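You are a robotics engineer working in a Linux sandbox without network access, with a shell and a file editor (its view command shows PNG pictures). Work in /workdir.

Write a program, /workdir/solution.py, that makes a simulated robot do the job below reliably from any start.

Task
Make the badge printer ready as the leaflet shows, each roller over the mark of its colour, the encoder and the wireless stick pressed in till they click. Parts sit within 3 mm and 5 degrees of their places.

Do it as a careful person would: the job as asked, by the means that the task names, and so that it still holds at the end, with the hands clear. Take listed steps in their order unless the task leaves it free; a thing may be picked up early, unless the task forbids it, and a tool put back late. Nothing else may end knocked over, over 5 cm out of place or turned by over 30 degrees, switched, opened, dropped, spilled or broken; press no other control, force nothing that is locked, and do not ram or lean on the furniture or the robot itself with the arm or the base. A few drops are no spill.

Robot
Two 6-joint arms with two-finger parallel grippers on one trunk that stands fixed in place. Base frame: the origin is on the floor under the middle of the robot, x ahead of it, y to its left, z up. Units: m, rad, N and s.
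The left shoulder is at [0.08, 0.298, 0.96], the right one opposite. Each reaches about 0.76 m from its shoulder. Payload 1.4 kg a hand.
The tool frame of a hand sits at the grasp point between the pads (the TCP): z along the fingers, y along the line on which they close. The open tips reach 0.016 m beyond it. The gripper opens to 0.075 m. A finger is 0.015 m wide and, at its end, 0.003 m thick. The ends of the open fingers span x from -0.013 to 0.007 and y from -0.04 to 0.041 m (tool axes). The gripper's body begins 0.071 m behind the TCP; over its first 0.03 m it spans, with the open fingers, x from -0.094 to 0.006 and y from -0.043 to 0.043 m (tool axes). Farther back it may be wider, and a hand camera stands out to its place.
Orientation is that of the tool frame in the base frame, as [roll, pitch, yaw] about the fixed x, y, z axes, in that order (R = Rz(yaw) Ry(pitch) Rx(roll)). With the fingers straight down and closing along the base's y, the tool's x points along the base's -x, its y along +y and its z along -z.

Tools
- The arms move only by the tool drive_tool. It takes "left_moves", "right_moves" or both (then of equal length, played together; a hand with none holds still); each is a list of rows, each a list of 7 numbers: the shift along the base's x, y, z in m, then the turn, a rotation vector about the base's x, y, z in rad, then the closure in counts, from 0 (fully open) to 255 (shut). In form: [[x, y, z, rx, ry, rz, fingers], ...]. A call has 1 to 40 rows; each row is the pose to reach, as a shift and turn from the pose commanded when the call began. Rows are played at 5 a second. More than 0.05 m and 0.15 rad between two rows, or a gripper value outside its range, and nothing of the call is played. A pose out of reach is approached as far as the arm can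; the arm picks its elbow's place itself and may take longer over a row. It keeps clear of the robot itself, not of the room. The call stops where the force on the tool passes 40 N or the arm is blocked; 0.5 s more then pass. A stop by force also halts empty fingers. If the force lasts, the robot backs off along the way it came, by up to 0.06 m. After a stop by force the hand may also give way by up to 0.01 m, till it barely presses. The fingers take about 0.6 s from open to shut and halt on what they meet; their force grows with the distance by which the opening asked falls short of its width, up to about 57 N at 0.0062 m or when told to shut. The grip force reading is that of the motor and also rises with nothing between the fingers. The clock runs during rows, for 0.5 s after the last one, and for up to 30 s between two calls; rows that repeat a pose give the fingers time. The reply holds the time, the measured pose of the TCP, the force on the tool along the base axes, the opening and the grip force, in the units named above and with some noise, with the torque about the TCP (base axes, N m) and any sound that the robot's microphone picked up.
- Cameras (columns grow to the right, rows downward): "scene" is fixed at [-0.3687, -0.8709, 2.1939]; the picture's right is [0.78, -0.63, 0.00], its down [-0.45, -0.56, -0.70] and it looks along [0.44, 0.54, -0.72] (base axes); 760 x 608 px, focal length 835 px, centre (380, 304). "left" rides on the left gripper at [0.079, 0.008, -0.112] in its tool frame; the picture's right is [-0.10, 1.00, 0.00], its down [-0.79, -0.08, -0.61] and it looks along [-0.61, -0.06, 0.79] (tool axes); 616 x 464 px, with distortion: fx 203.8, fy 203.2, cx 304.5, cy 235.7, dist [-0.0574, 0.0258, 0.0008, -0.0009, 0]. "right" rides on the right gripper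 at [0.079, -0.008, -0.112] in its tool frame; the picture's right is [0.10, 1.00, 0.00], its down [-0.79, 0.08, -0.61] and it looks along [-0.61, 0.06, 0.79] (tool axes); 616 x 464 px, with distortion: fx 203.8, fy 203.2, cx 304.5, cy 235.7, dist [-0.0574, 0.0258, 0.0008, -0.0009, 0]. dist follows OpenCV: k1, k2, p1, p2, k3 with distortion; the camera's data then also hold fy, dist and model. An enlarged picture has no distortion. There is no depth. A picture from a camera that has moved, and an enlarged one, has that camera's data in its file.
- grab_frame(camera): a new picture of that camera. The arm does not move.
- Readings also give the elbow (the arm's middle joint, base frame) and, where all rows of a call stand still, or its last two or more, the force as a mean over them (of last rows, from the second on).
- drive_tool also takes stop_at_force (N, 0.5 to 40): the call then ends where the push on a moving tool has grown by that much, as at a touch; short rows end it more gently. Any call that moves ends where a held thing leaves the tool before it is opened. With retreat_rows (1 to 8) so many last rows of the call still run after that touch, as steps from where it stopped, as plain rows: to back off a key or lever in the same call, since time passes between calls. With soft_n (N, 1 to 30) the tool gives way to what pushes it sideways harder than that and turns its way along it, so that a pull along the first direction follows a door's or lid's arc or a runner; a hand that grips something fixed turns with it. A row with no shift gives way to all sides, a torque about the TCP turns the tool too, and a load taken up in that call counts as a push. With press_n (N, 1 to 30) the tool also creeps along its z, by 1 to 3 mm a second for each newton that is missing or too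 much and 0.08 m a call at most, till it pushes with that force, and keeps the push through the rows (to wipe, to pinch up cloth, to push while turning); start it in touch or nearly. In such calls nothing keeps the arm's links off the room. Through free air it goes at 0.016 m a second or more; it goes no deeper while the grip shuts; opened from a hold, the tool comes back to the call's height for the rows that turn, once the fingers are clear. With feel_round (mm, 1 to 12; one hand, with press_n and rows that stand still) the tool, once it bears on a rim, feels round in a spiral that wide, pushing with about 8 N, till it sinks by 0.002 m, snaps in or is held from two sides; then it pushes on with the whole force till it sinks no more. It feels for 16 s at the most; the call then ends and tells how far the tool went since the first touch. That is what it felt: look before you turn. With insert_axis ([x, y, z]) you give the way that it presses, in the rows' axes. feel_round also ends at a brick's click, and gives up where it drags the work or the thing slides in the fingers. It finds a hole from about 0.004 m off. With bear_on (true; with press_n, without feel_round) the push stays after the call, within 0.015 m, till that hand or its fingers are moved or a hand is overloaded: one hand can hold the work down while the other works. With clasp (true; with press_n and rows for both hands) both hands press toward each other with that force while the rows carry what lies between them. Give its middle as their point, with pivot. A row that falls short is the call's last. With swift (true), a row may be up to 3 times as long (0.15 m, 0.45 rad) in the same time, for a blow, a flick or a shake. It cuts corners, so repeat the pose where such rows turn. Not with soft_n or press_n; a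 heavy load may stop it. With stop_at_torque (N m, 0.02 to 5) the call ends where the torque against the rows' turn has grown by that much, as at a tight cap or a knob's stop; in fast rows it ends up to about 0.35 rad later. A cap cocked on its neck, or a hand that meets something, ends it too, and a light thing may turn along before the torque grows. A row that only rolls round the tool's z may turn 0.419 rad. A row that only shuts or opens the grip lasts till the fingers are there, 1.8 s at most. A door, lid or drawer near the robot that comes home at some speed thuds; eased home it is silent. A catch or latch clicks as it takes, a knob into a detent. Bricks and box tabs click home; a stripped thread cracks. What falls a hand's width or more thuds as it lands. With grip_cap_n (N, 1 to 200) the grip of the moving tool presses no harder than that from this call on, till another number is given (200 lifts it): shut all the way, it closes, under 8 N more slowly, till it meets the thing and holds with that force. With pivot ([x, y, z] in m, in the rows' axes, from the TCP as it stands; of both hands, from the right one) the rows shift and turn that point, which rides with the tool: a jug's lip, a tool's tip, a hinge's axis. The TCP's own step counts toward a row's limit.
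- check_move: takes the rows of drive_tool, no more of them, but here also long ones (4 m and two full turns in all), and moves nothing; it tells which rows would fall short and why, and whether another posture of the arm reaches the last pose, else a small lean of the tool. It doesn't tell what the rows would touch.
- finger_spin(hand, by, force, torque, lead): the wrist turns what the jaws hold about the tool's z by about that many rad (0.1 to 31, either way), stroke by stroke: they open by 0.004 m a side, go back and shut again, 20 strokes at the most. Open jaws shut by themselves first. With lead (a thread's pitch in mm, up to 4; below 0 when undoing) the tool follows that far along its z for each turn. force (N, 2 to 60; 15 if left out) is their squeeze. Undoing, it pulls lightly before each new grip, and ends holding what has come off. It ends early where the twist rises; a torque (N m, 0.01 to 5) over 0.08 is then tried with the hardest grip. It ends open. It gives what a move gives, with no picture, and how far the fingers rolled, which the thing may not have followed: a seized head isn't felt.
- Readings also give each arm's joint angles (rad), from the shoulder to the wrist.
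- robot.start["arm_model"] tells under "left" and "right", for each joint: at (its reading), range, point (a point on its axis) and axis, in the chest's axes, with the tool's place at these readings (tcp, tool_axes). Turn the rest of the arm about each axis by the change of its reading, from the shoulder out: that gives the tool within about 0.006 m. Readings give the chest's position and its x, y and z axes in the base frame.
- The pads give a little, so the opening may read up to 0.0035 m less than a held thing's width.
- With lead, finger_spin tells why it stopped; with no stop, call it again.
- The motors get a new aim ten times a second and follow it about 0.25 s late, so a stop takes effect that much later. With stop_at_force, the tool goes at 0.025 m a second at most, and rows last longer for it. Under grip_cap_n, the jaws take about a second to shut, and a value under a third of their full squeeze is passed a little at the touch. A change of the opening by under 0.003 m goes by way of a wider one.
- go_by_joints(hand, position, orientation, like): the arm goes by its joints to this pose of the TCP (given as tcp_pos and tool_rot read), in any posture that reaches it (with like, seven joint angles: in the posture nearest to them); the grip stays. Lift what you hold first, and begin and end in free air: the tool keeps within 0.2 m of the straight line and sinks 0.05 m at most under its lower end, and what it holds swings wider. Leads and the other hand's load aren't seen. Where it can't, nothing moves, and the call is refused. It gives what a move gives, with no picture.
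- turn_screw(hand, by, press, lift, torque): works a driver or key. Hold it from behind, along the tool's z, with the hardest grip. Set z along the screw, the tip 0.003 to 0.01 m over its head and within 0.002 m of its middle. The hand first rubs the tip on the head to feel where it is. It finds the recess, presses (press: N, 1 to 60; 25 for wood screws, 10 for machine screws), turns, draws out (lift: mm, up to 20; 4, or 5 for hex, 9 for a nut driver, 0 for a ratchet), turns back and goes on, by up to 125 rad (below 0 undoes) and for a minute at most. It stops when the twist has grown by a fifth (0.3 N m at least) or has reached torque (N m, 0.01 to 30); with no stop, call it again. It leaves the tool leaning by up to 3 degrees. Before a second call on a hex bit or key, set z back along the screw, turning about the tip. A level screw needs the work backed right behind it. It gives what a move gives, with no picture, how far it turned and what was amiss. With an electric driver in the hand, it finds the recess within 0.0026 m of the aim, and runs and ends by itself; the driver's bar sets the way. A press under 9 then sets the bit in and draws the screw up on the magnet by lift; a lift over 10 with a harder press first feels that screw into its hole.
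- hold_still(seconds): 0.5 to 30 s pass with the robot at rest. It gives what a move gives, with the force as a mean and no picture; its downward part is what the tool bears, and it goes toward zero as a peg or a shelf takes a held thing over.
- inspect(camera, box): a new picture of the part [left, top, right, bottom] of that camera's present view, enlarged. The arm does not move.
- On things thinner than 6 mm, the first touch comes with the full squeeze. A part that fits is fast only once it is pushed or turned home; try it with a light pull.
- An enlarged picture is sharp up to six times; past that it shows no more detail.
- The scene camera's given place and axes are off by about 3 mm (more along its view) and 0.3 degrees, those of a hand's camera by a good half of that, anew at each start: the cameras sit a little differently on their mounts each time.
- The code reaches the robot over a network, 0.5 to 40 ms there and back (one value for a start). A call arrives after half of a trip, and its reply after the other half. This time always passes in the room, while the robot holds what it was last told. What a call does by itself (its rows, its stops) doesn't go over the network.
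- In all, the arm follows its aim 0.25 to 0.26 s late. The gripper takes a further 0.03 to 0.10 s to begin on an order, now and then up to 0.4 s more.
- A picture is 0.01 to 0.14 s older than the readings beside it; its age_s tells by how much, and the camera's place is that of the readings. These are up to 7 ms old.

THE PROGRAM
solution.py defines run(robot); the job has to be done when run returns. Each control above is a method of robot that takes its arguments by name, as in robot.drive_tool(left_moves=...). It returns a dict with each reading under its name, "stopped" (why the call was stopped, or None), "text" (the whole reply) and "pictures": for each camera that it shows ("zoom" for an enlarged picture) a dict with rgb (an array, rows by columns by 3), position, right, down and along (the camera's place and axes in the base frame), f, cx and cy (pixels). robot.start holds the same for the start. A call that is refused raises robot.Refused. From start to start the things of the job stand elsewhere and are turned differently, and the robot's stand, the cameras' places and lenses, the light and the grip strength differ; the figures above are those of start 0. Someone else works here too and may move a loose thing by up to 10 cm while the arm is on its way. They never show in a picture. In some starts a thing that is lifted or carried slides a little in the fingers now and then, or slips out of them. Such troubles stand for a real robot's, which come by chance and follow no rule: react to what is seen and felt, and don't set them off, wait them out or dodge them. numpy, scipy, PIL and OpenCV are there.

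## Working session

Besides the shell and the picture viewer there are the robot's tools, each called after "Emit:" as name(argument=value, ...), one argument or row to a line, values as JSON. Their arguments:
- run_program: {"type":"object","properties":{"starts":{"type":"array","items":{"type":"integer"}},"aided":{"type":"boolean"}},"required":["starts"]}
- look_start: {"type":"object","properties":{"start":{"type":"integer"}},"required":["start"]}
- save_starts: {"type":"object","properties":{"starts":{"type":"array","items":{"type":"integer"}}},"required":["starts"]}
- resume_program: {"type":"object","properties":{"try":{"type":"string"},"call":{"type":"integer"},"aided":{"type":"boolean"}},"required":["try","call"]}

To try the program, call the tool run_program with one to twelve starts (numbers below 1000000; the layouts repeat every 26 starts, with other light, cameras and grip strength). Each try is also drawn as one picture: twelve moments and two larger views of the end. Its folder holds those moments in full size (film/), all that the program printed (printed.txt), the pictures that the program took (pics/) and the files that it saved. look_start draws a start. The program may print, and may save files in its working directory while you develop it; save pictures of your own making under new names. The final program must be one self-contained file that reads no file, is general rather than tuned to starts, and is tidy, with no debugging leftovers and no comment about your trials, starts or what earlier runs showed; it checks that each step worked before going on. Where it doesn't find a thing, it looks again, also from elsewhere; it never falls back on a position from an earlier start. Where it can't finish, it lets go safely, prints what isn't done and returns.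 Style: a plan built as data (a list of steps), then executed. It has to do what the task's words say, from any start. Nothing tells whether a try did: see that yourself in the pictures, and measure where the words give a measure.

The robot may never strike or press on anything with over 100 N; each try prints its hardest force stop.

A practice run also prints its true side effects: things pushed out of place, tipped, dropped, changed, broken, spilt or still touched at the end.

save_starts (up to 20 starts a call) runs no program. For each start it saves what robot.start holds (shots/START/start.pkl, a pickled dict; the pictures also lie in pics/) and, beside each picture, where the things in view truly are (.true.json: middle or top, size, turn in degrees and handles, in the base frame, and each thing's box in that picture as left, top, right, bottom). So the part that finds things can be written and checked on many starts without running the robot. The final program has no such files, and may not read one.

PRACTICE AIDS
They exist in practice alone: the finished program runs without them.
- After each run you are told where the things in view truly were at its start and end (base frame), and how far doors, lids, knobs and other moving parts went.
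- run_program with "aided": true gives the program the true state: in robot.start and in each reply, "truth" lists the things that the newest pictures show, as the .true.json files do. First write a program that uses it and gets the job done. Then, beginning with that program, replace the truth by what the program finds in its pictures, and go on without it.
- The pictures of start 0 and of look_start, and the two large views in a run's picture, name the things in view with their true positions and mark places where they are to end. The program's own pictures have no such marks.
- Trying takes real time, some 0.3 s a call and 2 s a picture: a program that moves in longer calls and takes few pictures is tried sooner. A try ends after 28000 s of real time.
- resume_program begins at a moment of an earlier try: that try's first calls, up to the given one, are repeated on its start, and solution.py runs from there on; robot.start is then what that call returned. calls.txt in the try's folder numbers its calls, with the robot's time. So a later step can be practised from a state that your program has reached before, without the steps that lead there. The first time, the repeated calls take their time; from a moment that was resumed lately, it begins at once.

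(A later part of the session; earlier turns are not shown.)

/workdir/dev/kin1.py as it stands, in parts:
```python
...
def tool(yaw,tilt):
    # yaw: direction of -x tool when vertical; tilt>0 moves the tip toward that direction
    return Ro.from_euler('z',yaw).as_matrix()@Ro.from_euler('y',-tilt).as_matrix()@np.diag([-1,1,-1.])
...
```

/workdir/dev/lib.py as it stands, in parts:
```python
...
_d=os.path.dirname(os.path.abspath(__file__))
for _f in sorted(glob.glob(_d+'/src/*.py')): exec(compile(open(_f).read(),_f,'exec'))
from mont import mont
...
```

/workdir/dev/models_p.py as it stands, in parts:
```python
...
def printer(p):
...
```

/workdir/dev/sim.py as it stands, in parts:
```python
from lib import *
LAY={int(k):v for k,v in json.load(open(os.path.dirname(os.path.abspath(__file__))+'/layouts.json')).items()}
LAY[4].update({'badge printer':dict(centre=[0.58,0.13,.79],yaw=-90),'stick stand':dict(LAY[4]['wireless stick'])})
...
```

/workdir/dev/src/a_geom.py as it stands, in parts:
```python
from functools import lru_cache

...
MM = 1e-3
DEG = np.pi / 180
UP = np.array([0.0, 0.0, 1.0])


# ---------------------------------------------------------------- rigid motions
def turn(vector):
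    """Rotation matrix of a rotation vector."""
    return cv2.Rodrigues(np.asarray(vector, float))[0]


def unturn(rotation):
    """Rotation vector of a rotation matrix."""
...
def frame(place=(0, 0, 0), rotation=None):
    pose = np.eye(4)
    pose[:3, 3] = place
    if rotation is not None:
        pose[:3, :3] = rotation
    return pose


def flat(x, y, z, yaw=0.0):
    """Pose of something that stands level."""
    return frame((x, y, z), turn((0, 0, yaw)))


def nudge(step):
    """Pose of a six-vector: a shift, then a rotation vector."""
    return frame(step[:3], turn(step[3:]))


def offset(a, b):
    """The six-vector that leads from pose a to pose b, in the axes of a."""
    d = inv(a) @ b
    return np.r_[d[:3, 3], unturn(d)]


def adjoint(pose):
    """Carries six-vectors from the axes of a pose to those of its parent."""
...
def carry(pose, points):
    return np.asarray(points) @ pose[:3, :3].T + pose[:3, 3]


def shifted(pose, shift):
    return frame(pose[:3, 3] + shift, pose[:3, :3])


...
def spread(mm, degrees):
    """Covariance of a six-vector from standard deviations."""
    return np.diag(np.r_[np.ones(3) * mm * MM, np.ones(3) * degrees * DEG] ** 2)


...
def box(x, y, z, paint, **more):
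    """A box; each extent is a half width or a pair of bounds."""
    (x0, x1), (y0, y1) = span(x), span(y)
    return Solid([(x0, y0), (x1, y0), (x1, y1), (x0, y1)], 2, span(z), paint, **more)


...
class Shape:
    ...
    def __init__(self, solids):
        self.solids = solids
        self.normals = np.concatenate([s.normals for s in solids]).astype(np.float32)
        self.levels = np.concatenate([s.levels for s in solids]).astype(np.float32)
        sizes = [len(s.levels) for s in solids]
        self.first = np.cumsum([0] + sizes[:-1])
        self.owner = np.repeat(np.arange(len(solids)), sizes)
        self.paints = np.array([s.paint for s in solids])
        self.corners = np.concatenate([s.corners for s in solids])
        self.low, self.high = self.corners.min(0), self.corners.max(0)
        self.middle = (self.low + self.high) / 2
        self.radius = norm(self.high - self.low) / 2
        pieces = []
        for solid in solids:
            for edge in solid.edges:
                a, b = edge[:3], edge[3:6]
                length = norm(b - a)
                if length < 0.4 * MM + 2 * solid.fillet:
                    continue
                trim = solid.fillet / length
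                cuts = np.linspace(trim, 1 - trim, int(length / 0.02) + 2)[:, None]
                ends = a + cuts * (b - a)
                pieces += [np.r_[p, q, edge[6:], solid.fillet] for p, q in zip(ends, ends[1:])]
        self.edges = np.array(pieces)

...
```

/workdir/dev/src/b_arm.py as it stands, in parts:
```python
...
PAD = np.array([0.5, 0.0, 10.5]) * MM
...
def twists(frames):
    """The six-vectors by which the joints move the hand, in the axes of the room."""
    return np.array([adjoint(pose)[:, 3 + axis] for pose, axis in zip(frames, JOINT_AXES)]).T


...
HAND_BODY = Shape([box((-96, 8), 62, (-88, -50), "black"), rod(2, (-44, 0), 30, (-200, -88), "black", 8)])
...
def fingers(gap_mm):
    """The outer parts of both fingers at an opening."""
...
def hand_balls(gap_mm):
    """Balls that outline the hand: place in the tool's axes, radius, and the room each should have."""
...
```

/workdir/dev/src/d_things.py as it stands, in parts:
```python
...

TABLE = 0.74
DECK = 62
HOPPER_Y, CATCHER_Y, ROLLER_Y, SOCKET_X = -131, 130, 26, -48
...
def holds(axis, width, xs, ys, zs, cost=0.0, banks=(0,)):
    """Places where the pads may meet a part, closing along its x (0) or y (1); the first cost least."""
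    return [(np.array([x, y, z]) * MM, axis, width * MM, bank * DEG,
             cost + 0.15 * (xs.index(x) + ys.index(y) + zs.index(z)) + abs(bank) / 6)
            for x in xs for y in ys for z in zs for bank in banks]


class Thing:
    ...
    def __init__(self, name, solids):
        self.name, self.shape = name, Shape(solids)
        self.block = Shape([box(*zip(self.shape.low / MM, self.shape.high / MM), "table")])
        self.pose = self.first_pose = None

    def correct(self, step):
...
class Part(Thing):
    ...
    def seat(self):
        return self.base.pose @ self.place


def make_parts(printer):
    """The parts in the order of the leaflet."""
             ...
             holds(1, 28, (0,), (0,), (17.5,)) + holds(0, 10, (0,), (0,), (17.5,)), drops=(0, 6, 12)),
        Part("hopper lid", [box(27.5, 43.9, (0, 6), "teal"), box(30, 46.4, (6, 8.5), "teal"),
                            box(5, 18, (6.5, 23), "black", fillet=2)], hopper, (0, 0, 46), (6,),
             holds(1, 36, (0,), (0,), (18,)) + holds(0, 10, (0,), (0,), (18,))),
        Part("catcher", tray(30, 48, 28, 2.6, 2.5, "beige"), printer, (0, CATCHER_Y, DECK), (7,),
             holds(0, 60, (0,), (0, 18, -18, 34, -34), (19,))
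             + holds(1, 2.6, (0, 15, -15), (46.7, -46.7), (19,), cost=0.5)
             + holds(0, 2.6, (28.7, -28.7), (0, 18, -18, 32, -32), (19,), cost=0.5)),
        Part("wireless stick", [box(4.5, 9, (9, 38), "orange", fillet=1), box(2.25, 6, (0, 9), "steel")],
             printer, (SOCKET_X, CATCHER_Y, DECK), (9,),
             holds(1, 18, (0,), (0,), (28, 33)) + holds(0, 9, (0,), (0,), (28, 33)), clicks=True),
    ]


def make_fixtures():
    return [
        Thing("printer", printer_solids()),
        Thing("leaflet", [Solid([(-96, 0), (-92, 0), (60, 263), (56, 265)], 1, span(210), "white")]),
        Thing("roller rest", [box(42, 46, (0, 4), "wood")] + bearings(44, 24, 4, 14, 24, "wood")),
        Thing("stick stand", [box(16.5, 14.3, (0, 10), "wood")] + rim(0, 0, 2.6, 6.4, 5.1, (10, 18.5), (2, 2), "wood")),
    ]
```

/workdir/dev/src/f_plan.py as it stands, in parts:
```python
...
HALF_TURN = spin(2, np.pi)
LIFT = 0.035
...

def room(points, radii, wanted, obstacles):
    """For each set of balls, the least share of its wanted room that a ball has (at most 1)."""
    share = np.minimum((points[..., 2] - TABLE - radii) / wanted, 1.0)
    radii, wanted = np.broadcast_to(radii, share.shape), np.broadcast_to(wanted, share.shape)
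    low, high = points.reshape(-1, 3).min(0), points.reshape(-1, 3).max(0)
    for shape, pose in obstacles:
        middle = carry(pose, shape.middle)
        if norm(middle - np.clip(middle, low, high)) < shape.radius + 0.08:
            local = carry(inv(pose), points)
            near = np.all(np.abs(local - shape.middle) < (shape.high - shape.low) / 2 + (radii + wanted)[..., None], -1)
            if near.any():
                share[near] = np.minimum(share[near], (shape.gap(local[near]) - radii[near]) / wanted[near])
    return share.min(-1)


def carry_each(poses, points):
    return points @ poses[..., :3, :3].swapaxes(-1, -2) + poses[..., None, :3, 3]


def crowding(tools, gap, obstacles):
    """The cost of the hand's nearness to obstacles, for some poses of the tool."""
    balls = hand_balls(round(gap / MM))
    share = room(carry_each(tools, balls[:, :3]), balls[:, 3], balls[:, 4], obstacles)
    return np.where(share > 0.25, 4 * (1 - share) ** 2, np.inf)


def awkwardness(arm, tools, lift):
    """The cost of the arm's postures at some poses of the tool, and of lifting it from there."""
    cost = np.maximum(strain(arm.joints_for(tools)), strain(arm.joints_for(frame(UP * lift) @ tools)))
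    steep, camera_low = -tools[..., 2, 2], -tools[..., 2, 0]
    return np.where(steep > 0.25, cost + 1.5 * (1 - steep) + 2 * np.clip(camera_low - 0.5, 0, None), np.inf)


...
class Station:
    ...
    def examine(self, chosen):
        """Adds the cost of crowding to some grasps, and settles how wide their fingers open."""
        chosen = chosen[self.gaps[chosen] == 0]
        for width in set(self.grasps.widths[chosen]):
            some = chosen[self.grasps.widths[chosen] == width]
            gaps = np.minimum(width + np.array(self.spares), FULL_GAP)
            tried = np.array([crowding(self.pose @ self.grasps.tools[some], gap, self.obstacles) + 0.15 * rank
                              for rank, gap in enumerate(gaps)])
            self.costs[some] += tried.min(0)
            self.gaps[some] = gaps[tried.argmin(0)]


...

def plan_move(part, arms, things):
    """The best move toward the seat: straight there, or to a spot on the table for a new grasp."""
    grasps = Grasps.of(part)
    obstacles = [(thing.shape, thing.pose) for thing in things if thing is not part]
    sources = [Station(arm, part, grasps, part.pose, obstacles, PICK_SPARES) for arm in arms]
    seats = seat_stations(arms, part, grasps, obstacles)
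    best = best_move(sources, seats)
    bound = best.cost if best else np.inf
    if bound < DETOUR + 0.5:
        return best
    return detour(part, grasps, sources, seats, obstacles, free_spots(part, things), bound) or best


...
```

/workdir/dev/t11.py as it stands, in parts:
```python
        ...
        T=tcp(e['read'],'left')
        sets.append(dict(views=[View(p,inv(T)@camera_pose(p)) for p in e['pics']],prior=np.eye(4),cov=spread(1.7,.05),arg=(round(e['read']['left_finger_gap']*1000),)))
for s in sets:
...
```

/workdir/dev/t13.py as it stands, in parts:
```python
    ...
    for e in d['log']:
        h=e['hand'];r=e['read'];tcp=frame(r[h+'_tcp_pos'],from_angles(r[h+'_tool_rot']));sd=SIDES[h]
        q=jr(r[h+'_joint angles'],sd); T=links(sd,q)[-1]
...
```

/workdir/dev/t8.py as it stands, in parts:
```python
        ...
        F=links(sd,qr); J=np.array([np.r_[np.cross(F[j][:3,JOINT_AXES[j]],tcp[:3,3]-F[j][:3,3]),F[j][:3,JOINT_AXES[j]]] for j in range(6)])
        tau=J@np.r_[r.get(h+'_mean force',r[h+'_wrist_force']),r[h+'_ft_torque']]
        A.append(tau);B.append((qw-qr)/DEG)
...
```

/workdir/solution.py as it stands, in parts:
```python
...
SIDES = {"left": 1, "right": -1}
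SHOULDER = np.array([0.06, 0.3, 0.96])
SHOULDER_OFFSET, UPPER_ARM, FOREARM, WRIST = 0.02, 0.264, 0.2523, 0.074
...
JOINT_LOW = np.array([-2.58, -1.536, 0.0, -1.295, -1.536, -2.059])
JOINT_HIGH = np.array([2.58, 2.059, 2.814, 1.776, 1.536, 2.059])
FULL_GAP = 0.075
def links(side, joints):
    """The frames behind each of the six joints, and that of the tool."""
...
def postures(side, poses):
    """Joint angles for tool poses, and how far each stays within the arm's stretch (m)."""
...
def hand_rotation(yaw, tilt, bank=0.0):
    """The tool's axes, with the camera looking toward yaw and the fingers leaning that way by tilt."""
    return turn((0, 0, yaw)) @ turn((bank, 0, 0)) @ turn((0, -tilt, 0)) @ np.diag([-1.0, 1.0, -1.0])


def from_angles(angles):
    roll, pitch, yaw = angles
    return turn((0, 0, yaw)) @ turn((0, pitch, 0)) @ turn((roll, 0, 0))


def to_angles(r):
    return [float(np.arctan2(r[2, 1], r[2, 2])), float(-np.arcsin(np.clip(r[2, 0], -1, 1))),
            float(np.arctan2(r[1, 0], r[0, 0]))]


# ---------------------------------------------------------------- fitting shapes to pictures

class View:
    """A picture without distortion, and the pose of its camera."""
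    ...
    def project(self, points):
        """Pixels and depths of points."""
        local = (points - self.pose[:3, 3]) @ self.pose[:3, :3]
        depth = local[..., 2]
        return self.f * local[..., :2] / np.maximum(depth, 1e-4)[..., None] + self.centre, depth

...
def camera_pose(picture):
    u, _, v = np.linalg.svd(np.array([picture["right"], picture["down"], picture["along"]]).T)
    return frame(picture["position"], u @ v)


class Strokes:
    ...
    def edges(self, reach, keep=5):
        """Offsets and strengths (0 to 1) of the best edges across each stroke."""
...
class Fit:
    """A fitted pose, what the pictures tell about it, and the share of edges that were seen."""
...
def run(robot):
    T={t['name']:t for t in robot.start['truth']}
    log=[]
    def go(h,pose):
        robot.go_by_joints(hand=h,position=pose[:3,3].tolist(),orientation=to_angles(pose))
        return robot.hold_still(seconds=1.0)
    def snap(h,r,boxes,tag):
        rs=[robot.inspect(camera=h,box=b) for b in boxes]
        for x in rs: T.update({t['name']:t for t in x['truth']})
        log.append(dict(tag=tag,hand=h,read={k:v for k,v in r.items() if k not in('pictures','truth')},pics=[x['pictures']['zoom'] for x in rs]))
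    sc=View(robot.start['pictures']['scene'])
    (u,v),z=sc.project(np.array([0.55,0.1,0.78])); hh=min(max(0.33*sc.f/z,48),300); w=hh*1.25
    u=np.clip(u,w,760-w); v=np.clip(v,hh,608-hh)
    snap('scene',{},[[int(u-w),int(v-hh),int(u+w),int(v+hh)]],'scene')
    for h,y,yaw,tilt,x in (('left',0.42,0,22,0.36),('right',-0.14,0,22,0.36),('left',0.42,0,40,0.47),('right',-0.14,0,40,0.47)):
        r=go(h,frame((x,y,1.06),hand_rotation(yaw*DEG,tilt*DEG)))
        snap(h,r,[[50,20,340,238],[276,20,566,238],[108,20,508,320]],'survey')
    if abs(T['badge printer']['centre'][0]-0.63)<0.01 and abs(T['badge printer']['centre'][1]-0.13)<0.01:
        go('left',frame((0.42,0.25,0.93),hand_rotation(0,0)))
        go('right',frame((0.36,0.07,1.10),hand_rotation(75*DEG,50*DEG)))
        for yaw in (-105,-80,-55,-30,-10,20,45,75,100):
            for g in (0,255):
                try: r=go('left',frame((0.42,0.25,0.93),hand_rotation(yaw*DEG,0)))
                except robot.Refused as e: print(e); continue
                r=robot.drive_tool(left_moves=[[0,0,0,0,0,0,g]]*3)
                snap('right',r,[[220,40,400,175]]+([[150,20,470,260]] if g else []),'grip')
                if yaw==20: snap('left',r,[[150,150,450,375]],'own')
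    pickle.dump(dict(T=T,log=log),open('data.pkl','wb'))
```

```bash
cd /workdir/dev; python - <<'E'
p='src/f_plan.py'; s=open(p).read()
a=s.index('def room('); b=s.index('def awkwardness')
s=s[:a]+s[b:]
s=s.replace('''            tried = np.array([crowding(self.pose @ self.grasps.tools[some], gap, self.obstacles) + 0.15 * rank
                              for rank, gap in enumerate(gaps)])
''','''            joints = self.arm.joints_for(self.pose @ self.grasps.tools[some])
            shares = np.array([self.arm.room(joints, gap, self.obstacles) for gap in gaps])
            tried = np.where(shares > 0.25, 4 * (1 - shares) ** 2, np.inf) + 0.15 * np.arange(len(gaps))[:, None]
''')
open(p,'w').write(s)
p='src/a_geom.py'; s=open(p).read()
s=s.replace('''def shifted(pose, shift):''','''def carry_each(poses, points):
    return points @ poses[..., :3, :3].swapaxes(-1, -2) + poses[..., None, :3, 3]


def shifted(pose, shift):''')
s=s.replace('''UP = np.array([0.0, 0.0, 1.0])
''','''UP = np.array([0.0, 0.0, 1.0])
TABLE = 0.74
''')
s+='''

def room(points, radii, wanted, obstacles):
    """For each set of balls, the least share of its wanted room that a ball has (at most 1)."""
    share = np.minimum((points[..., 2] - TABLE - radii) / wanted, 1.0)
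    radii, wanted = np.broadcast_to(radii, share.shape), np.broadcast_to(wanted, share.shape)
    low, high = points.reshape(-1, 3).min(0), points.reshape(-1, 3).max(0)
    for shape, pose in obstacles:
        middle = carry(pose, shape.middle)
        if norm(middle - np.clip(middle, low, high)) < shape.radius + 0.08:
            local = carry(inv(pose), points)
            near = np.all(np.abs(local - shape.middle) < (shape.high - shape.low) / 2 + (radii + wanted)[..., None], -1)
            if near.any():
                share[near] = np.minimum(share[near], (shape.gap(local[near]) - radii[near]) / wanted[near])
    return share.min(-1)
'''
s=s.replace('''        pieces = []
        for solid in solids:
            for edge''','''        pieces = []
        for solid in solids:
            for edge''')
open(p,'w').write(s)
p='src/d_things.py'; s=open(p).read()
s=s.replace('TABLE = 0.74\n','')
s=s.replace('''        self.pose = self.first_pose = None
''','''        self.outline = self.block.edges[:, :3]
        self.pose = self.first_pose = None
''')
open(p,'w').write(s)
E
cat > src/e_motion.py <<'E'


# ---------------------------------------------------------------- what is known, and how well

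JITTER = spread(0.15, 0.08)


class Belief:
    """The doubts about the arms' errors and about the things' poses, as one covariance."""

    def __init__(self):
        self.covariance, self.slots = np.zeros((0, 0)), {}

    def renew(self, member, covariance):
        """Gives a member a doubt of its own, unrelated to the others."""
        if member not in self.slots:
            size = len(self.covariance)
            self.slots[member] = np.arange(size, size + len(covariance))
            self.covariance = np.pad(self.covariance, (0, len(covariance)))
        self.fade(member, 0.0, covariance)

    def fade(self, member, keep, covariance):
        """Keeps a share of a member's last unknowns, and adds new doubt to them."""
        slots = self.slots[member][-len(covariance):]
        self.covariance[slots] *= keep
        self.covariance[:, slots] *= keep
        self.covariance[np.ix_(slots, slots)] += covariance

    def effects(self, arm, thing):
        """How the unknowns move a thing, in its own axes, as an arm's camera sees it."""
        rows = np.zeros((6, len(self.covariance)))
        rows[:, self.slots[thing]] = np.eye(6)
        rows[:, self.slots[arm]] = -adjoint(inv(thing.pose)) @ arm.effects()
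        return rows

    def doubt(self, arm, thing):
        rows = self.effects(arm, thing)
        return rows @ self.covariance @ rows.T + JITTER

    def learn(self, arm, thing, fit):
        """Takes in a fit that began from the present pose and doubt of a thing."""
        doubt = self.doubt(arm, thing)
        gain = self.covariance @ self.effects(arm, thing).T @ inv(doubt)
        self.covariance -= gain @ (doubt - inv(inv(doubt) + fit.information)) @ gain.T
        self.covariance = (self.covariance + self.covariance.T) / 2
        seen, noise = inv(arm.tool) @ fit.pose, JITTER @ inv(doubt) @ offset(thing.pose, fit.pose)
        for rest in (0, noise):
            step = gain @ (offset(thing.pose, arm.tool @ seen) - rest)
            for member, slots in self.slots.items():
                member.correct(step[slots])


# ---------------------------------------------------------------- moving an arm

# Each joint sticks until its aim leads by some angle, and its link has some play against its motor.
STICKING = np.array([0.45, 1.55, 0.9, 0.7, 0.8, 0.8]) * DEG
PLAY = np.array([0.21, 0.1, 0.05, 0.05, 0.11, 0.1]) * DEG
SCATTER = np.array([0.12, 0.15, 0.15, 0.15, 0.12, 0.12]) * DEG
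STIFFNESS = np.array([80.0, 80, 80, 10, 10, 10])
FOLDED = np.array([50, 0, 100, 68, 0, 0]) * DEG
GRIP_FORCE = 30


class Trouble(Exception):
    """A step did not come off; what is in the hand is still there."""


class Arm:
    """An arm with its camera. Joint angles are those of the links, short of their constant errors."""

    def __init__(self, robot, name, belief):
        self.robot, self.name, self.side, self.belief = robot, name, SIDES[name], belief
        self.lens = robot.start["pictures"][name]
        self.mount = inv(self.reading(robot.start)) @ camera_pose(self.lens)
        self.motors = self.joints = postures(self.side, self.reading(robot.start))
        self.aim = self.reading(robot.start)
        self.sticking, self.sag = STICKING.copy(), np.zeros(6)
        self.gap = self.opening = FULL_GAP
        self.held = self.hold = None
        self.heard = ""
        # The errors: of the shoulder's pose, of each joint's reading, and what is left at the tool.
        self.errors = np.zeros(18)
        belief.renew(self, np.diag(np.r_[np.diag(spread(4, 0.5)), np.full(6, 2 * DEG) ** 2, np.diag(spread(0.8, 0.2))]))
        self.correct(0)

    def reading(self, reply):
        return frame(reply[self.name + "_tcp_pos"], from_angles(reply[self.name + "_tool_rot"]))

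    def correct(self, step):
        self.errors += step
        shoulder = frame(SHOULDER * (1, self.side, 1))
        self.root = shoulder @ nudge(self.errors[:6]) @ inv(shoulder)
        self.tool = self.frames(self.joints)[-1]
        if self.held:
            self.held.pose = self.tool @ self.hold

    def frames(self, joints):
        frames = [self.root @ pose for pose in links(self.side, joints + self.errors[6:12])]
        return frames[:6] + [frames[6] @ nudge(self.errors[12:])]

    def joints_for(self, tools):
        return postures(self.side, inv(self.root) @ tools @ inv(nudge(self.errors[12:]))) - self.errors[6:12]

    def effects(self):
        frames = self.frames(self.joints)
        return np.c_[adjoint(frame(SHOULDER * (1, self.side, 1))), twists(frames), adjoint(frames[-1])]

    def take_in(self, reply):
        """Follows the readings; the further the arm has gone, the less is known about its small errors."""
        motors = postures(self.side, self.reading(reply))
        joints = np.clip(self.joints, motors - PLAY, motors + PLAY)
        taken_up = (joints - motors) - (self.joints - self.motors)
        new = 1 - np.exp(-norm(joints - self.joints) / (30 * DEG))
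        self.motors, self.joints = motors, joints
        play = adjoint(inv(self.tool)) @ twists(self.frames(joints)) * taken_up * 0.4
        self.errors[12:] *= np.sqrt(1 - new)
        self.belief.fade(self, np.sqrt(1 - new), new * spread(0.8, 0.2) + play @ play.T)
        self.gap = max(reply[self.name + "_finger_gap"], 0.0)
        self.force = np.array(reply.get(self.name + "_mean force", reply[self.name + "_wrist_force"]))
        self.heard += reply["text"]
        self.correct(0)

    # -- seeing

    def body(self):
        return [(fingers(round(self.gap / MM)), self.tool), (HAND_BODY, self.tool)]

    def picture(self, box):
        return View(self.robot.inspect(camera=self.name, box=[int(v) for v in box])["pictures"]["zoom"], self.tool @ self.mount)

    def picture_of(self, points, margin=12):
        """An enlarged picture that holds some points."""
        local = carry(inv(self.tool @ self.mount), points)
        slopes = local[:, :2] / np.maximum(local[:, 2:], 0.03)
        pixels = slopes * self.lens["f"] + (self.lens["cx"], self.lens["cy"])
        size = np.array(self.lens["rgb"].shape[1::-1])
        low, high = np.clip([pixels.min(0) - margin, pixels.max(0) + margin], 0.1 * size, 0.9 * size)
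        half = max(np.max((high - low) / size), 0.22) * size / 2
        middle = np.clip((low + high) / 2, half, size - half)
        return self.picture([*(middle - half), *(middle + half)])

    def find_fingers(self):
        """Finds out how the camera sits on the hand."""
        shape = fingers(round(self.gap / MM))
        view = self.picture_of(carry(self.tool, shape.corners[shape.corners[:, 2] > -0.02]), 25)
        fit = align([view], shape, self.tool, 2 * spread(1.7, 0.05), [(HAND_BODY, self.tool)])
        if fit.quality > 0.25:
            self.mount = inv(fit.pose) @ self.tool @ self.mount

    # -- keeping clear

    def room(self, joints, gap, obstacles, load=None, least=0.0):
        """For some postures, the share of their wanted room that the hand, its load and the forearm have."""
        frames, balls = self.frames(joints), hand_balls(round(gap / MM))
        if load is not None:
            balls = np.r_[balls, np.c_[load, np.zeros((len(load), 2))]]
        forearm = np.array([(0, 0, FOREARM * share, 0.036, 0.015) for share in (0.4, 0.6, 0.8, 1)])
        points = np.concatenate([carry_each(frames[6], balls[:, :3]), carry_each(frames[2], forearm[:, :3])], -2)
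        balls = np.r_[balls, forearm]
        return room(points, balls[:, 3], np.maximum(balls[:, 4], least), obstacles)

    def line(self, start, end):
        """Postures along a straight line of the tool."""
        way = np.r_[end[:3, 3] - start[:3, 3], unturn(end[:3, :3] @ start[:3, :3].T)]
        shares = np.linspace(0, 1, int(norm(way[:3]) / 0.005) + 2)
        tools = np.array([frame(start[:3, 3] + s * way[:3], turn(s * way[3:]) @ start[:3, :3]) for s in shares])
        return np.clip(self.joints_for(tools), JOINT_LOW + 2.5 * DEG, JOINT_HIGH - 2.5 * DEG)

    def travel(self, goal, obstacles):
        """Goes up, across and down to a pose of the tool, no higher than it takes to keep clear."""
        load = carry(self.hold, self.held.outline) if self.held else None
        gap = max(self.gap, self.opening)
        points = np.r_[hand_balls(round(gap / MM))[:, :3], np.zeros((0, 3)) if load is None else load]
        routes = []
        for level, fold in [(z, 0) for z in np.arange(0.77, 0.94, 0.02)] + [(z, f) for f in (0.3, 0.6, 1) for z in (0.86, 0.92)]:
            up, down = (self.line(pose, shifted(pose, UP * max(level - carry(pose, points)[:, 2].min(), 0)))
                        for pose in (self.tool, goal))
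            stops = np.array([up[-1], up[-1], down[-1], down[-1]])
            stops[1:3, 1:5] += fold * (FOLDED[1:5] - stops[1:3, 1:5])
            across = np.concatenate([np.linspace(a, b, int(norm(b - a) / 0.04) + 2) for a, b in zip(stops, stops[1:])])
            routes.append((self.room(across, gap, obstacles, load, 0.025).min(), np.r_[up, across, down[::-1]]))
            if routes[-1][0] >= 1:
                break
        share, route = max(routes, key=lambda option: option[0])
        if share < 0.1:
            raise Trouble("there is no free way")
        self.follow(route, 0.028)

    def fold(self, obstacles):
        folded = FOLDED * (self.side, 1, 1, 1, 1, 1)
        if norm(self.joints - folded) > 0.1:
            self.travel(self.frames(folded)[-1], obstacles)

    # -- driving

    def go_to(self, pose):
        """Goes through free air to a pose as the readings give it."""
        self.robot.go_by_joints(hand=self.name, position=pose[:3, 3].tolist(), orientation=to_angles(pose))
        self.aim = pose
        self.take_in(self.robot.hold_still(seconds=0.8))

    def drive(self, aims, **options):
        """Plays aims for the motors, in as many rows and calls as that takes."""
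        poses = [self.aim]
        for pose in links(self.side, np.array(aims))[-1]:
            start, way = poses[-1], offset(poses[-1], pose)
            count = int(max(norm(way[:3]) / 0.045, norm(way[3:]) / 0.12)) + 1
            poses += [start @ nudge(way * k / count) for k in range(1, count)] + [pose]
        closure = int(round(255 * (1 - self.opening / FULL_GAP)))
        poses = poses[1:]
        while poses:
            rows = np.array([[*(pose[:3, 3] - self.aim[:3, 3]), *unturn(pose[:3, :3] @ self.aim[:3, :3].T)] for pose in poses[:40]])
            rows = rows[np.maximum.accumulate(norm(rows[:, 3:], axis=1)) < 2.0]
            reply = self.robot.drive_tool(**{self.name + "_moves": [row + [closure] for row in rows.tolist()]}, **options)
            self.aim, poses = self.reading(reply) if reply["stopped"] else poses[len(rows) - 1], poses[len(rows):]
            self.take_in(reply)
            if reply["stopped"]:
                raise Trouble("the arm was stopped: " + reply["stopped"])

    def bearing(self, point, force):
        """The lead of the aim with which the tool pushes at a point with some force."""
        return twists(self.frames(self.joints)).T @ np.r_[force, np.cross(point, force)] / STIFFNESS

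    def follow(self, route, pace, push=None, free=True):
        """Goes along postures at some metres a row, leading each joint by its friction, and relaxes there."""
        tools = links(self.side, route)[-1]
        lengths = np.maximum(norm(np.diff(tools[:, :3, 3], axis=0), axis=1), 0.25 * norm(np.diff(route, axis=0), axis=1))
        marks = np.r_[0, np.cumsum(lengths + 1e-9)]
        count = int(marks[-1] / pace + 2 + 2 * (marks[-1] > 2 * pace))
        speeds = np.minimum(np.minimum(np.arange(1, count + 1) / 2, np.arange(count, 0, -1) ** 1.5 / 6), 1)
        path = np.array([np.interp(np.cumsum(speeds) / speeds.sum() * marks[-1], marks, joint) for joint in route.T]).T
        moving = np.ptp(np.r_[path, [self.joints]], axis=0) > 0.07 * DEG
        ways = np.sign(np.diff(path, axis=0, prepend=[self.joints])) * moving
        rests = np.where(moving, path + ways * PLAY, self.motors) + self.sag
        aims = list(rests + ways * self.sticking) + [rests[-1] + ways[-1] * self.sticking] * 2
        if push is not None:
            aims += [aims[-1] + push * share for share in (0.3, 0.6, 0.85, 1, 1, 1, 0.5)]
        self.drive(aims + [rests[-1]])
        if free:
            miss = np.clip(rests[-1] - self.sag - self.motors, -1.5 * DEG, 1.5 * DEG) * moving
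            self.sag += 0.45 * miss
            self.sticking = np.clip(self.sticking + 0.2 * ways[-1] * miss, 0.6 * STICKING, 1.5 * STICKING)

    def glide(self, goal, pace=0.008, **more):
        self.follow(self.line(self.tool, goal), pace, **more)

    def settle(self, goal, focus, limits, tries=5):
        """Brings a frame on the tool to within some limits of a pose, moving as few joints as will do."""
        for left in range(tries, -1, -1):
            miss = offset(self.tool @ focus, goal) / limits
            if norm(miss) < 1 or not left:
                break
            effects = adjoint(inv(self.tool @ focus)) @ twists(self.frames(self.joints)) / limits[:, None]
            options = []
            for chosen in product((0, 1), repeat=6):
                used = effects * chosen
                step = np.linalg.solve(used.T @ used + np.eye(6) / (8 * DEG) ** 2, used.T @ miss)
                options.append((np.sum((miss - used @ step) ** 2) + np.sum((used * SCATTER) ** 2), step))
            step = min(options[1:], key=lambda option: option[0])[1]
            self.follow(np.array([self.joints, self.joints + step]), 0.005)
        return norm(miss)

    def set_fingers(self, opening):
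        self.opening = opening
        self.drive([self.motors + self.sag] * (4 if opening else 8), grip_cap_n=GRIP_FORCE)
E
sed -i 's/^from functools import lru_cache/from functools import lru_cache\nfrom itertools import product/' src/a_geom.py
cat > src/h_job.py <<'E'


# ---------------------------------------------------------------- doing the job

def limits(across, along, height, tilt, yaw):
    return np.array([across * MM, along * MM, height * MM, tilt * DEG, tilt * DEG, yaw * DEG])


def level_doubt(mm, degrees):
    """The doubt about something that stands on the table."""
    return np.diag(limits(mm, mm, 0.3, 0.1, degrees) ** 2)


SLIDING = np.diag(np.r_[np.array([3, 0.6, 3]) * MM, np.array([1.2, 6, 1.2]) * DEG] ** 2)


class Job:
    def __init__(self, robot):
        self.robot, self.belief = robot, Belief()
        self.arms = [Arm(robot, name, self.belief) for name in SIDES]
        self.fixtures = make_fixtures()
        self.printer = self.fixtures[0]
        self.parts = make_parts(self.printer)

    def things(self):
        return [thing for thing in self.fixtures + self.parts if thing.pose is not None]

    def scene(self, but=None):
        return [(thing.shape, thing.pose) for thing in self.things() if thing is not but]

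    def blocks(self, but=None):
        return [(thing.shape if thing.name == "leaflet" else thing.block, thing.pose) for thing in self.things() if thing is not but]

    def put(self, thing, pose, doubt):
        thing.pose = pose
        if thing.first_pose is None:
            thing.first_pose = pose
        self.belief.renew(thing, doubt)

    # -- looking

    def observe(self, arm, view, thing):
        fit = align([view], thing.shape, thing.pose, self.belief.doubt(arm, thing), self.scene(thing) + arm.body())
        seen = fit.quality > 0.4 and fit.count > 8
        if seen:
            self.belief.learn(arm, thing, fit)
        return seen

    def observe_held(self, arm, view):
        part = arm.held
        to_part = adjoint(inv(arm.hold) @ frame(PAD))
        fit = align([view], part.shape, part.pose, to_part @ SLIDING @ to_part.T, self.scene(part) + arm.body())
        if fit.quality > 0.3:
            arm.hold = inv(arm.tool) @ fit.pose
            arm.correct(0)
        return fit.quality > 0.3

    def look_at(self, arm, part):
        sizes = np.sqrt(np.diag(self.belief.doubt(arm, part))[:3].max())
        view = arm.picture_of(carry(part.pose, part.block.corners), 14 + 3000 * sizes)
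        return self.observe(arm, view, part)

    def look_at_seat(self, arm, part):
        around = part.block.corners + np.sign(part.block.corners - part.block.middle) * (0.04, 0.04, 0)
        view = arm.picture_of(np.r_[carry(part.seat(), around), carry(part.pose, part.block.corners)])
        if arm.held:
            self.observe_held(arm, view)
        self.observe(arm, view, self.printer)
        if part.base is not self.printer:
            self.observe(arm, view, part.base)
        return view

    # -- handling

    def pick(self, part, move):
        arm = move.arm
        for other in self.arms:
            if other is not arm:
                other.fold(self.blocks())
        tips = carry(part.pose @ move.grasp, fingers(0).corners)[:, 2].min()
        clear = carry(part.pose, part.shape.corners)[:, 2].max() - tips + 0.008
        arm.opening = move.pick_gap
        arm.travel(shifted(part.pose @ move.grasp, UP * (clear + 0.04)), self.blocks())
        pads, fine = frame(PAD), limits(1.5, 1.2, 1.5, 2, 2)
        for height in (clear, 0):
            if not self.look_at(arm, part):
                raise Trouble("it is not where it was")
            arm.glide(shifted(part.pose @ move.grasp, UP * height))
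            self.look_at(arm, part)
            arm.settle(shifted(part.pose @ move.grasp, UP * height) @ pads, pads, fine * (1 + (height > 0)))
        arm.set_fingers(0)
        if abs(arm.gap + 0.001 - move.width) > 0.004:
            raise Trouble("the fingers missed it")
        arm.held, arm.hold = part, inv(move.grasp)
        arm.glide(shifted(arm.tool, UP * LIFT))

    def place(self, part, move, seated):
        arm = move.arm
        over = part.guides.max() if seated else 0
        if seated:
            flip = HALF_TURN if (inv(part.seat()) @ move.target.pose)[0, 0] < 0 else np.eye(4)
            drop = move.target.pose[2, 3] - part.seat()[2, 3]

        def goal(height):
            return shifted(part.seat() @ flip if seated else move.target.pose, UP * height)

        arm.travel(goal(over + 0.025) @ inv(arm.hold), self.blocks(part))
        if not seated:
            arm.glide(goal(-0.002) @ inv(arm.hold), free=False)
        else:
            self.look_at_seat(arm, part)
            arm.glide(goal(over + 0.004) @ inv(arm.hold))
            fine = limits(0.6, 0.6, 2, 1.2, np.clip(0.5 * MM / norm(part.shape.high[:2]) / DEG, 0.4, 1.5))
            for _ in range(4):
                self.look_at_seat(arm, part)
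                if norm(offset(part.pose, goal(over + 0.004)) / fine) < 1.3:
                    break
                arm.settle(goal(over + 0.004), arm.hold, fine)
            for _ in range(8):
                height = part.pose[2, 3] - goal(drop)[2, 3]
                step = min(height + 0.002 * (drop < MM), 0.012)
                arm.glide(shifted(arm.tool, -UP * step), 0.004, free=False)
                if step < 0.012:
                    break
            self.look_at_seat(arm, part)
            if part.clicks:
                for force in (6, 12, 18, 26):
                    arm.heard = ""
                    arm.glide(shifted(arm.tool, -UP * 0.002), free=False, push=arm.bearing(part.pose[:3, 3], -UP * force))
                    if "click" in arm.heard:
                        break
                self.look_at_seat(arm, part)
        arm.set_fingers(move.place_gap)
        arm.held = None
        self.put(part, goal(0), spread(1.5, 2))
        arm.glide(shifted(arm.tool, UP * 0.045))
        if seated:
            self.observe(arm, self.look_at_seat(arm, part), part)

    def fit(self, part):
        for _ in range(3):
            move = plan_move(part, self.arms, self.things())
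            if move is None:
                return False
            seated = norm(move.target.pose[:2, 3] - part.seat()[:2, 3]) < 0.002
            self.pick(part, move)
            self.place(part, move, seated)
            if seated:
                return True
E
cat > devlog.py <<'E'

# ======== development only
import pickle, time, traceback
np.set_printoptions(precision=2,suppress=True,linewidth=200)
SC=np.r_[[1/MM]*3,[1/DEG]*3]
LOG=dict(n=0,fits=[],moves=[],calls=0)
def f6(v): return '['+' '.join('%.1f'%x for x in v)+']'
def wrap(cls,name,after):
    old=getattr(cls,name)
    def new(self,*a,**k):
        r=old(self,*a,**k); after(self,r,*a,**k); return r
    setattr(cls,name,new)
def _pic(self,r,box): LOG['n']+=1; r.n=LOG['n']
wrap(Arm,'picture',_pic)
_align=align
def align(views,shape,prior,cov,others=(),**k):
    t0=time.time(); fit=_align(views,shape,prior,cov,others,**k)
    job=LOG['job']; names={id(t.shape):t.name for t in job.fixtures+job.parts}; names[id(HAND_BODY)]='body'
    for g in range(77): names[id(fingers(g))]=g
    nm=names.get(id(shape),'?'); n=getattr(views[0],'n',0)
    if not k.get('rounds'):
        print('    pic%d %s q%.2f n%d d%s sd%s %.1fs'%(n,nm,fit.quality,fit.count,f6(offset(prior,fit.pose)*SC),f6(np.sqrt(np.diag(cov))*SC),time.time()-t0))
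        LOG['fits'].append(dict(n=n,name=nm,cam=views[0].pose,prior=prior,cov=cov,others=[(names.get(id(s)),T) for s,T in others],pose=fit.pose,q=fit.quality))
    return fit
_follow=Arm.follow
def follow(self,route,pace,push=None,free=True):
    q0=self.joints.copy(); sag=self.sag.copy(); st=self.sticking.copy(); _follow(self,route,pace,push,free)
    T=self.frames(route[-1])[-1]; way=np.sign(route[-1]-route[-2])
    LOG['moves'].append(dict(arm=self.name,q0=q0,want=route[-1],got=self.joints.copy(),motors=self.motors.copy(),way=way,sag=sag,st=st,free=free,pace=pace,held=self.held and self.held.name))
    print('  %s p%d%s dq%s miss%s mm%s F%s gap%.1f t%.0f'%(self.name[0],pace/MM,'' if free else 'c',f6((route[-1]-q0)/DEG),f6((self.joints-route[-1])/DEG),f6((self.tool[:3,3]-T[:3,3])/MM),f6(self.force),self.gap/MM,LOG['time']),
          'REL'+f6(offset(self.held.seat(),self.held.pose)*SC) if self.held and norm(self.held.pose[:2,3]-self.held.seat()[:2,3])<.03 else '')
Arm.follow=follow
def _take(self,r,reply):
    LOG['calls']+=1; LOG['time']=reply['time']
    x=[l for l in reply['text'].split('\n') if not l.startswith(('left_','right_','time','chest'))]
    if x or reply['stopped']: print('   !!',reply['stopped'],x)
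wrap(Arm,'take_in',_take)
wrap(Arm,'set_fingers',lambda s,r,o: print('  fingers %.1f -> %.1f'%(o/MM,s.gap/MM)))
_plan=plan_move
def plan_move(part,arms,things):
    t0=time.time(); m=_plan(part,arms,things)
    if m is None: print('PLAN',part.name,'none'); return m
    d=lambda st: 'tilt%d q%s'%(np.arccos(-(st.pose@m.grasp)[2,2])/DEG+.5,np.round(m.arm.joints_for(st.pose@m.grasp)/DEG).astype(int))
    print('PLAN',part.name,m.arm.name,'cost%.1f w%d gaps %d %d'%(m.cost,m.width/MM+.5,m.pick_gap/MM,m.place_gap/MM),d(m.source),'->',d(m.target),'to',m.target.pose[:3,3]*1000,'calls',LOG['calls'],'%.1fs'%(time.time()-t0))
    return m
plan_move.__doc__=''
def save_log(): pickle.dump({k:v for k,v in LOG.items() if k!='job'},open('log.pkl','wb'))
E
cat > aided.py <<'E'
NAMES={'feed roller':'feed roller','cleaning roller':'cleaning roller','encoder':'card encoder','ribbon cassette':'ribbon cassette','hood':'printer hood','hopper':'card hopper','card stack':'blank card stack','card weight':'card weight','hopper lid':'hopper lid','catcher':'card catcher','wireless stick':'wireless stick','printer':'badge printer','roller rest':'roller rest','stick stand':'stick stand'}
def aided_setup(robot):
    job=LOG['job']=Job(robot)
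    T={t['name']:t for t in robot.start['truth']}
    s=min(LAY,key=lambda s:sum(min(norm(np.array(LAY[s][n][:2])-T[n]['centre'][:2]),.1) for n in T if n in LAY[s])); L=LAY[s]; print('layout',s)
    for t in job.fixtures+job.parts:
        if t.name=='leaflet': job.put(t,job.printer.pose@flat(0.2 if s!=11 else 0.24,0.02,0),level_doubt(20,2)); continue
        c=L[NAMES[t.name]]
        if NAMES[t.name] in T: c=[*T[NAMES[t.name]]['centre'][:2],T[NAMES[t.name]]['yaw']]
        job.put(t,flat(c[0],c[1],{'feed roller':.757,'cleaning roller':.757,'wireless stick':.75}.get(t.name,.74),(c[2]+90)*DEG),level_doubt(3,1))
    for arm,y in zip(job.arms,(0.42,-0.14)):
        arm.go_to(frame((0.36,y,1.06),hand_rotation(0,22*DEG)))
        arm.find_fingers()
        view=arm.picture([108,20,508,320])
        job.observe(arm,view,job.printer)
        for p in job.parts:
            if view.holds(view.project(p.pose[:3,3])[0],20): job.observe(arm,view,p)
        print(arm.name,'errors',f6(arm.errors[:6]*SC),f6(arm.errors[6:12]/DEG))
    return job
def run(robot):
    try:
        job=aided_setup(robot)
        for p in job.parts:
            try: job.fit(p)
            except Trouble as e:
                print('TROUBLE',e)
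                for arm in job.arms:
                    if arm.opening==0 or arm.held: raise
    except Exception: print(traceback.format_exc()[-1200:])
    finally: save_log()
E
cat > mk.sh <<'E'
#!/bin/bash
# usage: mk.sh extra.py...
cd /workdir/dev
python - "$@" <<'P'
import sys,glob,json
s=''.join(open(f).read() for f in sorted(glob.glob('src/*.py')))
for f in sys.argv[1:]:
    if f=='aided.py':
        L={int(k):{n:[*e['centre'][:2],e['yaw']] for n,e in v.items()} for k,v in json.load(open('layouts.json')).items()}
        L[4].update({'badge printer':[.58,.13,-90],'stick stand':L[4]['wireless stick']}); L[8]['badge printer']=[.53,.18,-90]
        s+='\nLAY='+repr(L)+'\n'
    s+='\n'+open(f).read()
open('../solution.py','w').write(s); compile(s,'s','exec')
P
E
chmod +x mk.sh; ./mk.sh devlog.py aided.py
cat > fake.py <<'E'
# a crude stand-in robot for smoke tests: perfect arms, blank pictures
import sys,pickle,os,numpy as np
os.chdir('/tmp'); g={}; exec(compile(open('/workdir/solution.py').read(),'/workdir/solution.py','exec'),g); globals().update({k:v for k,v in g.items() if not k.startswith('__')})
class R:
    class Refused(Exception): pass
    def __init__(s,n):
        s.start=pickle.load(open('/workdir/shots/%d/start.pkl'%n,'rb')); import json
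        s.start['truth']=json.load(open('/workdir/shots/%d/pics/000_scene.true.json'%n)); 
        if isinstance(s.start['truth'],dict): s.start['truth']=s.start['truth'].get('things',s.start['truth'])
        s.T={h:frame(s.start[h+'_tcp_pos'],from_angles(s.start[h+'_tool_rot'])) for h in SIDES}; s.aim=dict(s.T); s.gap={h:.075 for h in SIDES}; s.t=0
    def reply(s):
        r=dict(time=s.t,stopped=None,text='time')
        for h in SIDES: r.update({h+'_tcp_pos':s.T[h][:3,3].tolist(),h+'_tool_rot':to_angles(s.T[h]),h+'_finger_gap':s.gap[h],h+'_wrist_force':[0,0,0]})
        return r
    def go_by_joints(s,hand,position,orientation): s.T[hand]=s.aim[hand]=frame(position,from_angles(orientation)); return s.reply()
    def hold_still(s,seconds): return s.reply()
    def inspect(s,camera,box):
        k=616/(box[2]-box[0]); p=dict(s.start['pictures'][camera]); p.update(rgb=np.zeros((462,616,3),np.uint8),f=p['f']*k,cx=(p['cx']-box[0])*k,cy=(p['cy']-box[1])*k); return dict(s.reply(),pictures=dict(zoom=p))
    def drive_tool(s,left_moves=None,right_moves=None,**k):
        h='left' if left_moves else 'right'; rows=np.array(left_moves or right_moves); assert 0<len(rows)<=40
        d=np.diff(np.r_[np.zeros((1,7)),rows],axis=0); assert norm(d[:,:3],axis=1).max()<.05 and norm(d[:,3:6],axis=1).max()<.15,d
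        a=s.aim[h]; s.T[h]=s.aim[h]=frame(a[:3,3]+rows[-1,:3],turn(rows[-1,3:6])@a[:3,:3]); s.t+=len(rows)*.2+.5
        s.gap[h]=.075*(1-rows[-1,6]/255) if rows[-1,6]<255 else g.get('WIDTH',0); return s.reply()
g['_align']=lambda views,shape,prior,cov,others=(),**k: Fit(prior,np.linalg.inv(spread(.1,.1)),.9,100)
pm=g['plan_move']
def pm2(*a):
    m=pm(*a); g['WIDTH']=m.width if m else 0; return m
g['plan_move']=pm2
g['run'](R(int(sys.argv[1])))
E
head -c 300 ../shots/1/pics/000_scene.true.json; echo; time python fake.py 1 > /tmp/o.txt; grep -v '^  ' /tmp/o.txt | tail -30; sed -n 20,45p /tmp/o.txt
```

```text
{"time_s": 0.0, "things": [{"name": "feed roller", "centre": [0.373, 0.345, 0.757], "size": [0.022, 0.076, 0.022], "yaw": -104.0, "tilt": 13, "foot_top_z": [0.744, 0.77], "box": [368, 429, 412, 457]}, {"name": "cleaning roller", "centre": [0.384, 0.391, 0.757], "size": [0.016, 0.076, 0.016], "yaw": 
layout 1
left errors [0.0 -0.0 0.0 0.0 0.0 -0.0] [-0.0 -0.0 -0.0 0.0 -0.0 -0.0]
right errors [0.0 0.0 0.0 -0.0 -0.0 0.0] [0.0 0.0 -0.0 0.0 0.0 0.0]
PLAN feed roller left cost0.5 w22 gaps 39 31 tilt5 q[  6  31 103  42   2  20] -> tilt5 q[-11  61  34  81  -1 -11] to [530. 206. 815.] calls 2 0.1s
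PLAN cleaning roller left cost0.5 w16 gaps 34 19 tilt10 q[ 15  31 103  37   5  28] -> tilt10 q[-17  57  40  73  -3 -17] to [530. 154. 815.] calls 14 0.0s
PLAN encoder left cost0.0 w30 gaps 48 39 tilt0 q[ 40  46  77  57   0 -58] -> tilt0 q[ -9  52  49  78   0 -99] to [530. 180. 802.] calls 25 0.0s
PLAN ribbon cassette left cost0.0 w58 gaps 75 67 tilt5 q[-12  39  90  55   2 -20] -> tilt5 q[ -7  50  48  81   5 -97] to [530. 180. 829.] calls 40 0.0s
PLAN hood left cost0.3 w56 gaps 74 65 tilt25 q[25 56 44 70 23 64] -> tilt25 q[-15  36  66  54  -6 -14] to [530. 180. 802.] calls 51 0.0s
PLAN hopper right cost1.8 w2 gaps 19 11 tilt40 q[17 65 41 37 17 21] -> tilt40 q[38 47 60 40 23 31] to [530.  49. 802.] calls 65 0.0s
PLAN card stack left cost1.1 w54 gaps 72 63 tilt30 q[-53  31 107  14 -12 -22] -> tilt30 q[-23  58  35  75  27  64] to [530.  49. 829.] calls 77 0.2s
PLAN card weight left cost0.4 w28 gaps 46 37 tilt25 q[-42  62  47  48   9  20] -> tilt25 q[-30  51  47  60 -12 -28] to [530.  49. 825.] calls 90 0.0s
PLAN hopper lid left cost0.4 w36 gaps 54 45 tilt25 q[-60  64  43  55 -17 -40] -> tilt25 q[-30  50  43  65 -12 -28] to [530.  49. 848.] calls 102 0.0s
PLAN catcher right cost0.0 w60 gaps 75 68 tilt5 q[ 1 64 41 71  2 20] -> tilt5 q[32 40 86 49  1 10] to [371.36 -98.99 740.  ] calls 112 2.7s
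PLAN catcher left cost0.0 w60 gaps 75 68 tilt0 q[-57  63  44  73   0 101] -> tilt0 q[  7  51  51  78   0 -83] to [530. 310. 802.] calls 122 0.1s
PLAN wireless stick left cost0.0 w9 gaps 27 18 tilt0 q[-34  37  87  56   0  61] -> tilt0 q[-5 39 71 70  0 85] to [482. 310. 802.] calls 137 0.1s
  r p28 dq[-80.1 -8.2 36.3 -21.0 -10.6 -28.1] miss[-0.0 -0.0 0.0 -0.0 -0.0 0.0] mm[0.0 0.0 0.0] F[0.0 0.0 0.0] gap75.0 t5 
  l p28 dq[-16.7 18.6 29.7 -32.7 -6.7 -1.4] miss[0.0 -0.0 -0.0 0.0 -0.0 -0.0] mm[0.0 0.0 0.0] F[0.0 0.0 0.0] gap40.0 t9 
    pic5 feed roller q0.90 n100 d[0.0 -0.0 0.0 0.0 0.0 -0.0] sd[3.1 2.4 1.7 0.4 0.3 0.4] 0.0s
  l p8 dq[-0.0 5.0 3.3 -8.4 0.0 0.0] miss[0.0 0.0 0.0 -0.0 -0.0 -0.0] mm[-0.0 0.0 -0.0] F[0.0 0.0 0.0] gap40.0 t12 
    pic6 feed roller q0.90 n100 d[0.0 -0.0 0.0 0.0 0.0 -0.0] sd[0.6 0.6 0.6 0.2 0.2 0.2] 0.0s
    pic7 feed roller q0.90 n100 d[0.0 -0.0 0.0 0.0 0.0 -0.0] sd[0.2 0.2 0.2 0.1 0.1 0.1] 0.0s
  l p8 dq[0.0 3.4 1.3 -4.7 0.0 0.0] miss[-0.0 0.0 0.0 -0.0 -0.0 -0.0] mm[0.0 -0.0 0.0] F[0.0 0.0 0.0] gap40.0 t14 
    pic8 feed roller q0.90 n100 d[0.0 -0.0 0.0 0.0 0.0 -0.0] sd[0.4 0.4 0.4 0.1 0.1 0.1] 0.0s
  fingers 0.0 -> 22.0
  l p8 dq[-0.0 -5.0 -2.2 7.2 0.0 -0.0] miss[0.0 0.0 0.0 -0.0 -0.0 0.0] mm[0.0 0.0 0.0] F[0.0 0.0 0.0] gap22.0 t19 
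  l p28 dq[-17.0 34.8 -75.6 40.6 -2.7 -30.9] miss[0.2 -0.2 0.1 -0.1 0.1 0.1] mm[0.6 1.4 1.2] F[0.0 0.0 0.0] gap22.0 t25 REL[0.7 1.4 39.2 -0.1 -0.2 0.1]
    pic9 feed roller q0.90 n100 d[-0.0 0.0 0.0 -0.0 -0.0 -0.0] sd[3.0 0.6 3.0 1.2 6.0 1.2] 0.0s
    pic9 printer q0.90 n100 d[0.0 0.0 0.0 0.0 0.0 0.0] sd[2.0 2.1 1.7 0.3 0.3 0.3] 0.0s
  l p8 dq[-0.2 -0.1 5.2 -4.9 -0.1 -0.1] miss[-0.0 0.1 0.0 -0.0 -0.0 -0.0] mm[-0.2 0.0 -0.8] F[0.0 0.0 0.0] gap22.0 t27 REL[-0.2 0.0 16.2 0.0 0.1 0.0]
    pic10 feed roller q0.90 n100 d[-0.0 0.0 0.0 -0.0 -0.0 -0.0] sd[3.0 0.6 3.0 1.2 6.0 1.2] 0.0s
    pic10 printer q0.90 n100 d[0.0 0.0 0.0 0.0 0.0 0.0] sd[0.6 0.5 0.6 0.2 0.2 0.2] 0.0s
  l p4c dq[-0.0 0.2 2.4 -2.6 -0.0 -0.0] miss[0.0 0.0 -0.0 0.0 -0.0 0.0] mm[0.0 0.0 0.0] F[0.0 0.0 0.0] gap22.0 t30 REL[-0.2 0.0 4.2 0.0 0.1 0.0]
  l p4c dq[0.0 0.2 1.1 -1.3 0.0 -0.0] miss[0.0 0.0 0.0 0.0 0.0 0.0] mm[0.0 -0.0 -0.0] F[0.0 0.0 0.0] gap22.0 t32 REL[-0.2 0.0 -2.0 0.0 0.1 0.0]
    pic11 feed roller q0.90 n100 d[0.0 0.0 0.0 -0.0 -0.0 0.0] sd[3.0 0.6 3.0 1.2 6.0 1.2] 0.0s
    pic11 printer q0.90 n100 d[0.0 0.0 0.0 0.0 0.0 0.0] sd[0.4 0.4 0.5 0.1 0.1 0.1] 0.0s
  fingers 31.0 -> 30.9
  l p8 dq[-0.0 0.2 -10.6 10.4 -0.0 -0.0] miss[0.0 -0.0 0.0 0.0 -0.0 0.0] mm[0.0 0.0 0.0] F[0.0 0.0 0.0] gap30.9 t36 
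    pic12 printer q0.90 n100 d[0.0 0.0 0.0 0.0 0.0 0.0] sd[0.8 0.6 0.6 0.2 0.2 0.2] 0.0s
    pic12 feed roller q0.90 n100 d[0.0 0.0 0.0 0.0 0.0 0.0] sd[1.8 1.8 1.5 2.0 2.0 2.0] 0.0s
PLAN cleaning roller left cost0.5 w16 gaps 34 19 tilt10 q[ 15  31 103  37   5  28] -> tilt10 q[-17  57  40  73  -3 -17] to [530. 154. 815.] calls 14 0.0s
  l p28 dq[25.3 -38.5 75.2 -40.7 5.7 38.9] miss[-0.2 0.2 -0.0 0.0 -0.1 -0.1] mm[-0.2 -1.1 -1.1] F[0.0 0.0 0.0] gap34.1 t42 
real	0m6.196s
user	0m6.330s
sys	0m0.364s
```

```bash
cd /workdir/dev; python - <<'E'
p='src/e_motion.py'; s=open(p).read()
s=s.replace('''        self.drive(aims + [rests[-1]])
''','''        self.drive(aims + [rests[-1]])
        before = np.r_[route[:1], path]
        turned = [before[np.flatnonzero(np.r_[True, way != way[-1]])[-1], k] for k, way in enumerate(ways.T)]
        self.joints = np.clip(turned, self.motors - PLAY, self.motors + PLAY)
        self.correct(0)
''')
open(p,'w').write(s)
E
./mk.sh devlog.py aided.py;  python fake.py 1 | tail -3
```

```text
  l p8 dq[0.0 -3.1 -5.5 8.6 -0.0 0.0] miss[0.0 0.0 0.0 -0.0 0.0 0.0] mm[0.0 -0.0 -0.0] F[0.0 0.0 0.0] gap17.9 t483 
    pic98 printer q0.90 n100 d[0.0 0.0 0.0 0.0 0.0 0.0] sd[0.8 0.6 0.9 0.1 0.2 0.1] 0.0s
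    pic98 wireless stick q0.90 n100 d[0.0 0.0 0.0 0.0 0.0 0.0] sd[1.6 1.6 1.5 2.0 2.0 2.0] 0.0s
```

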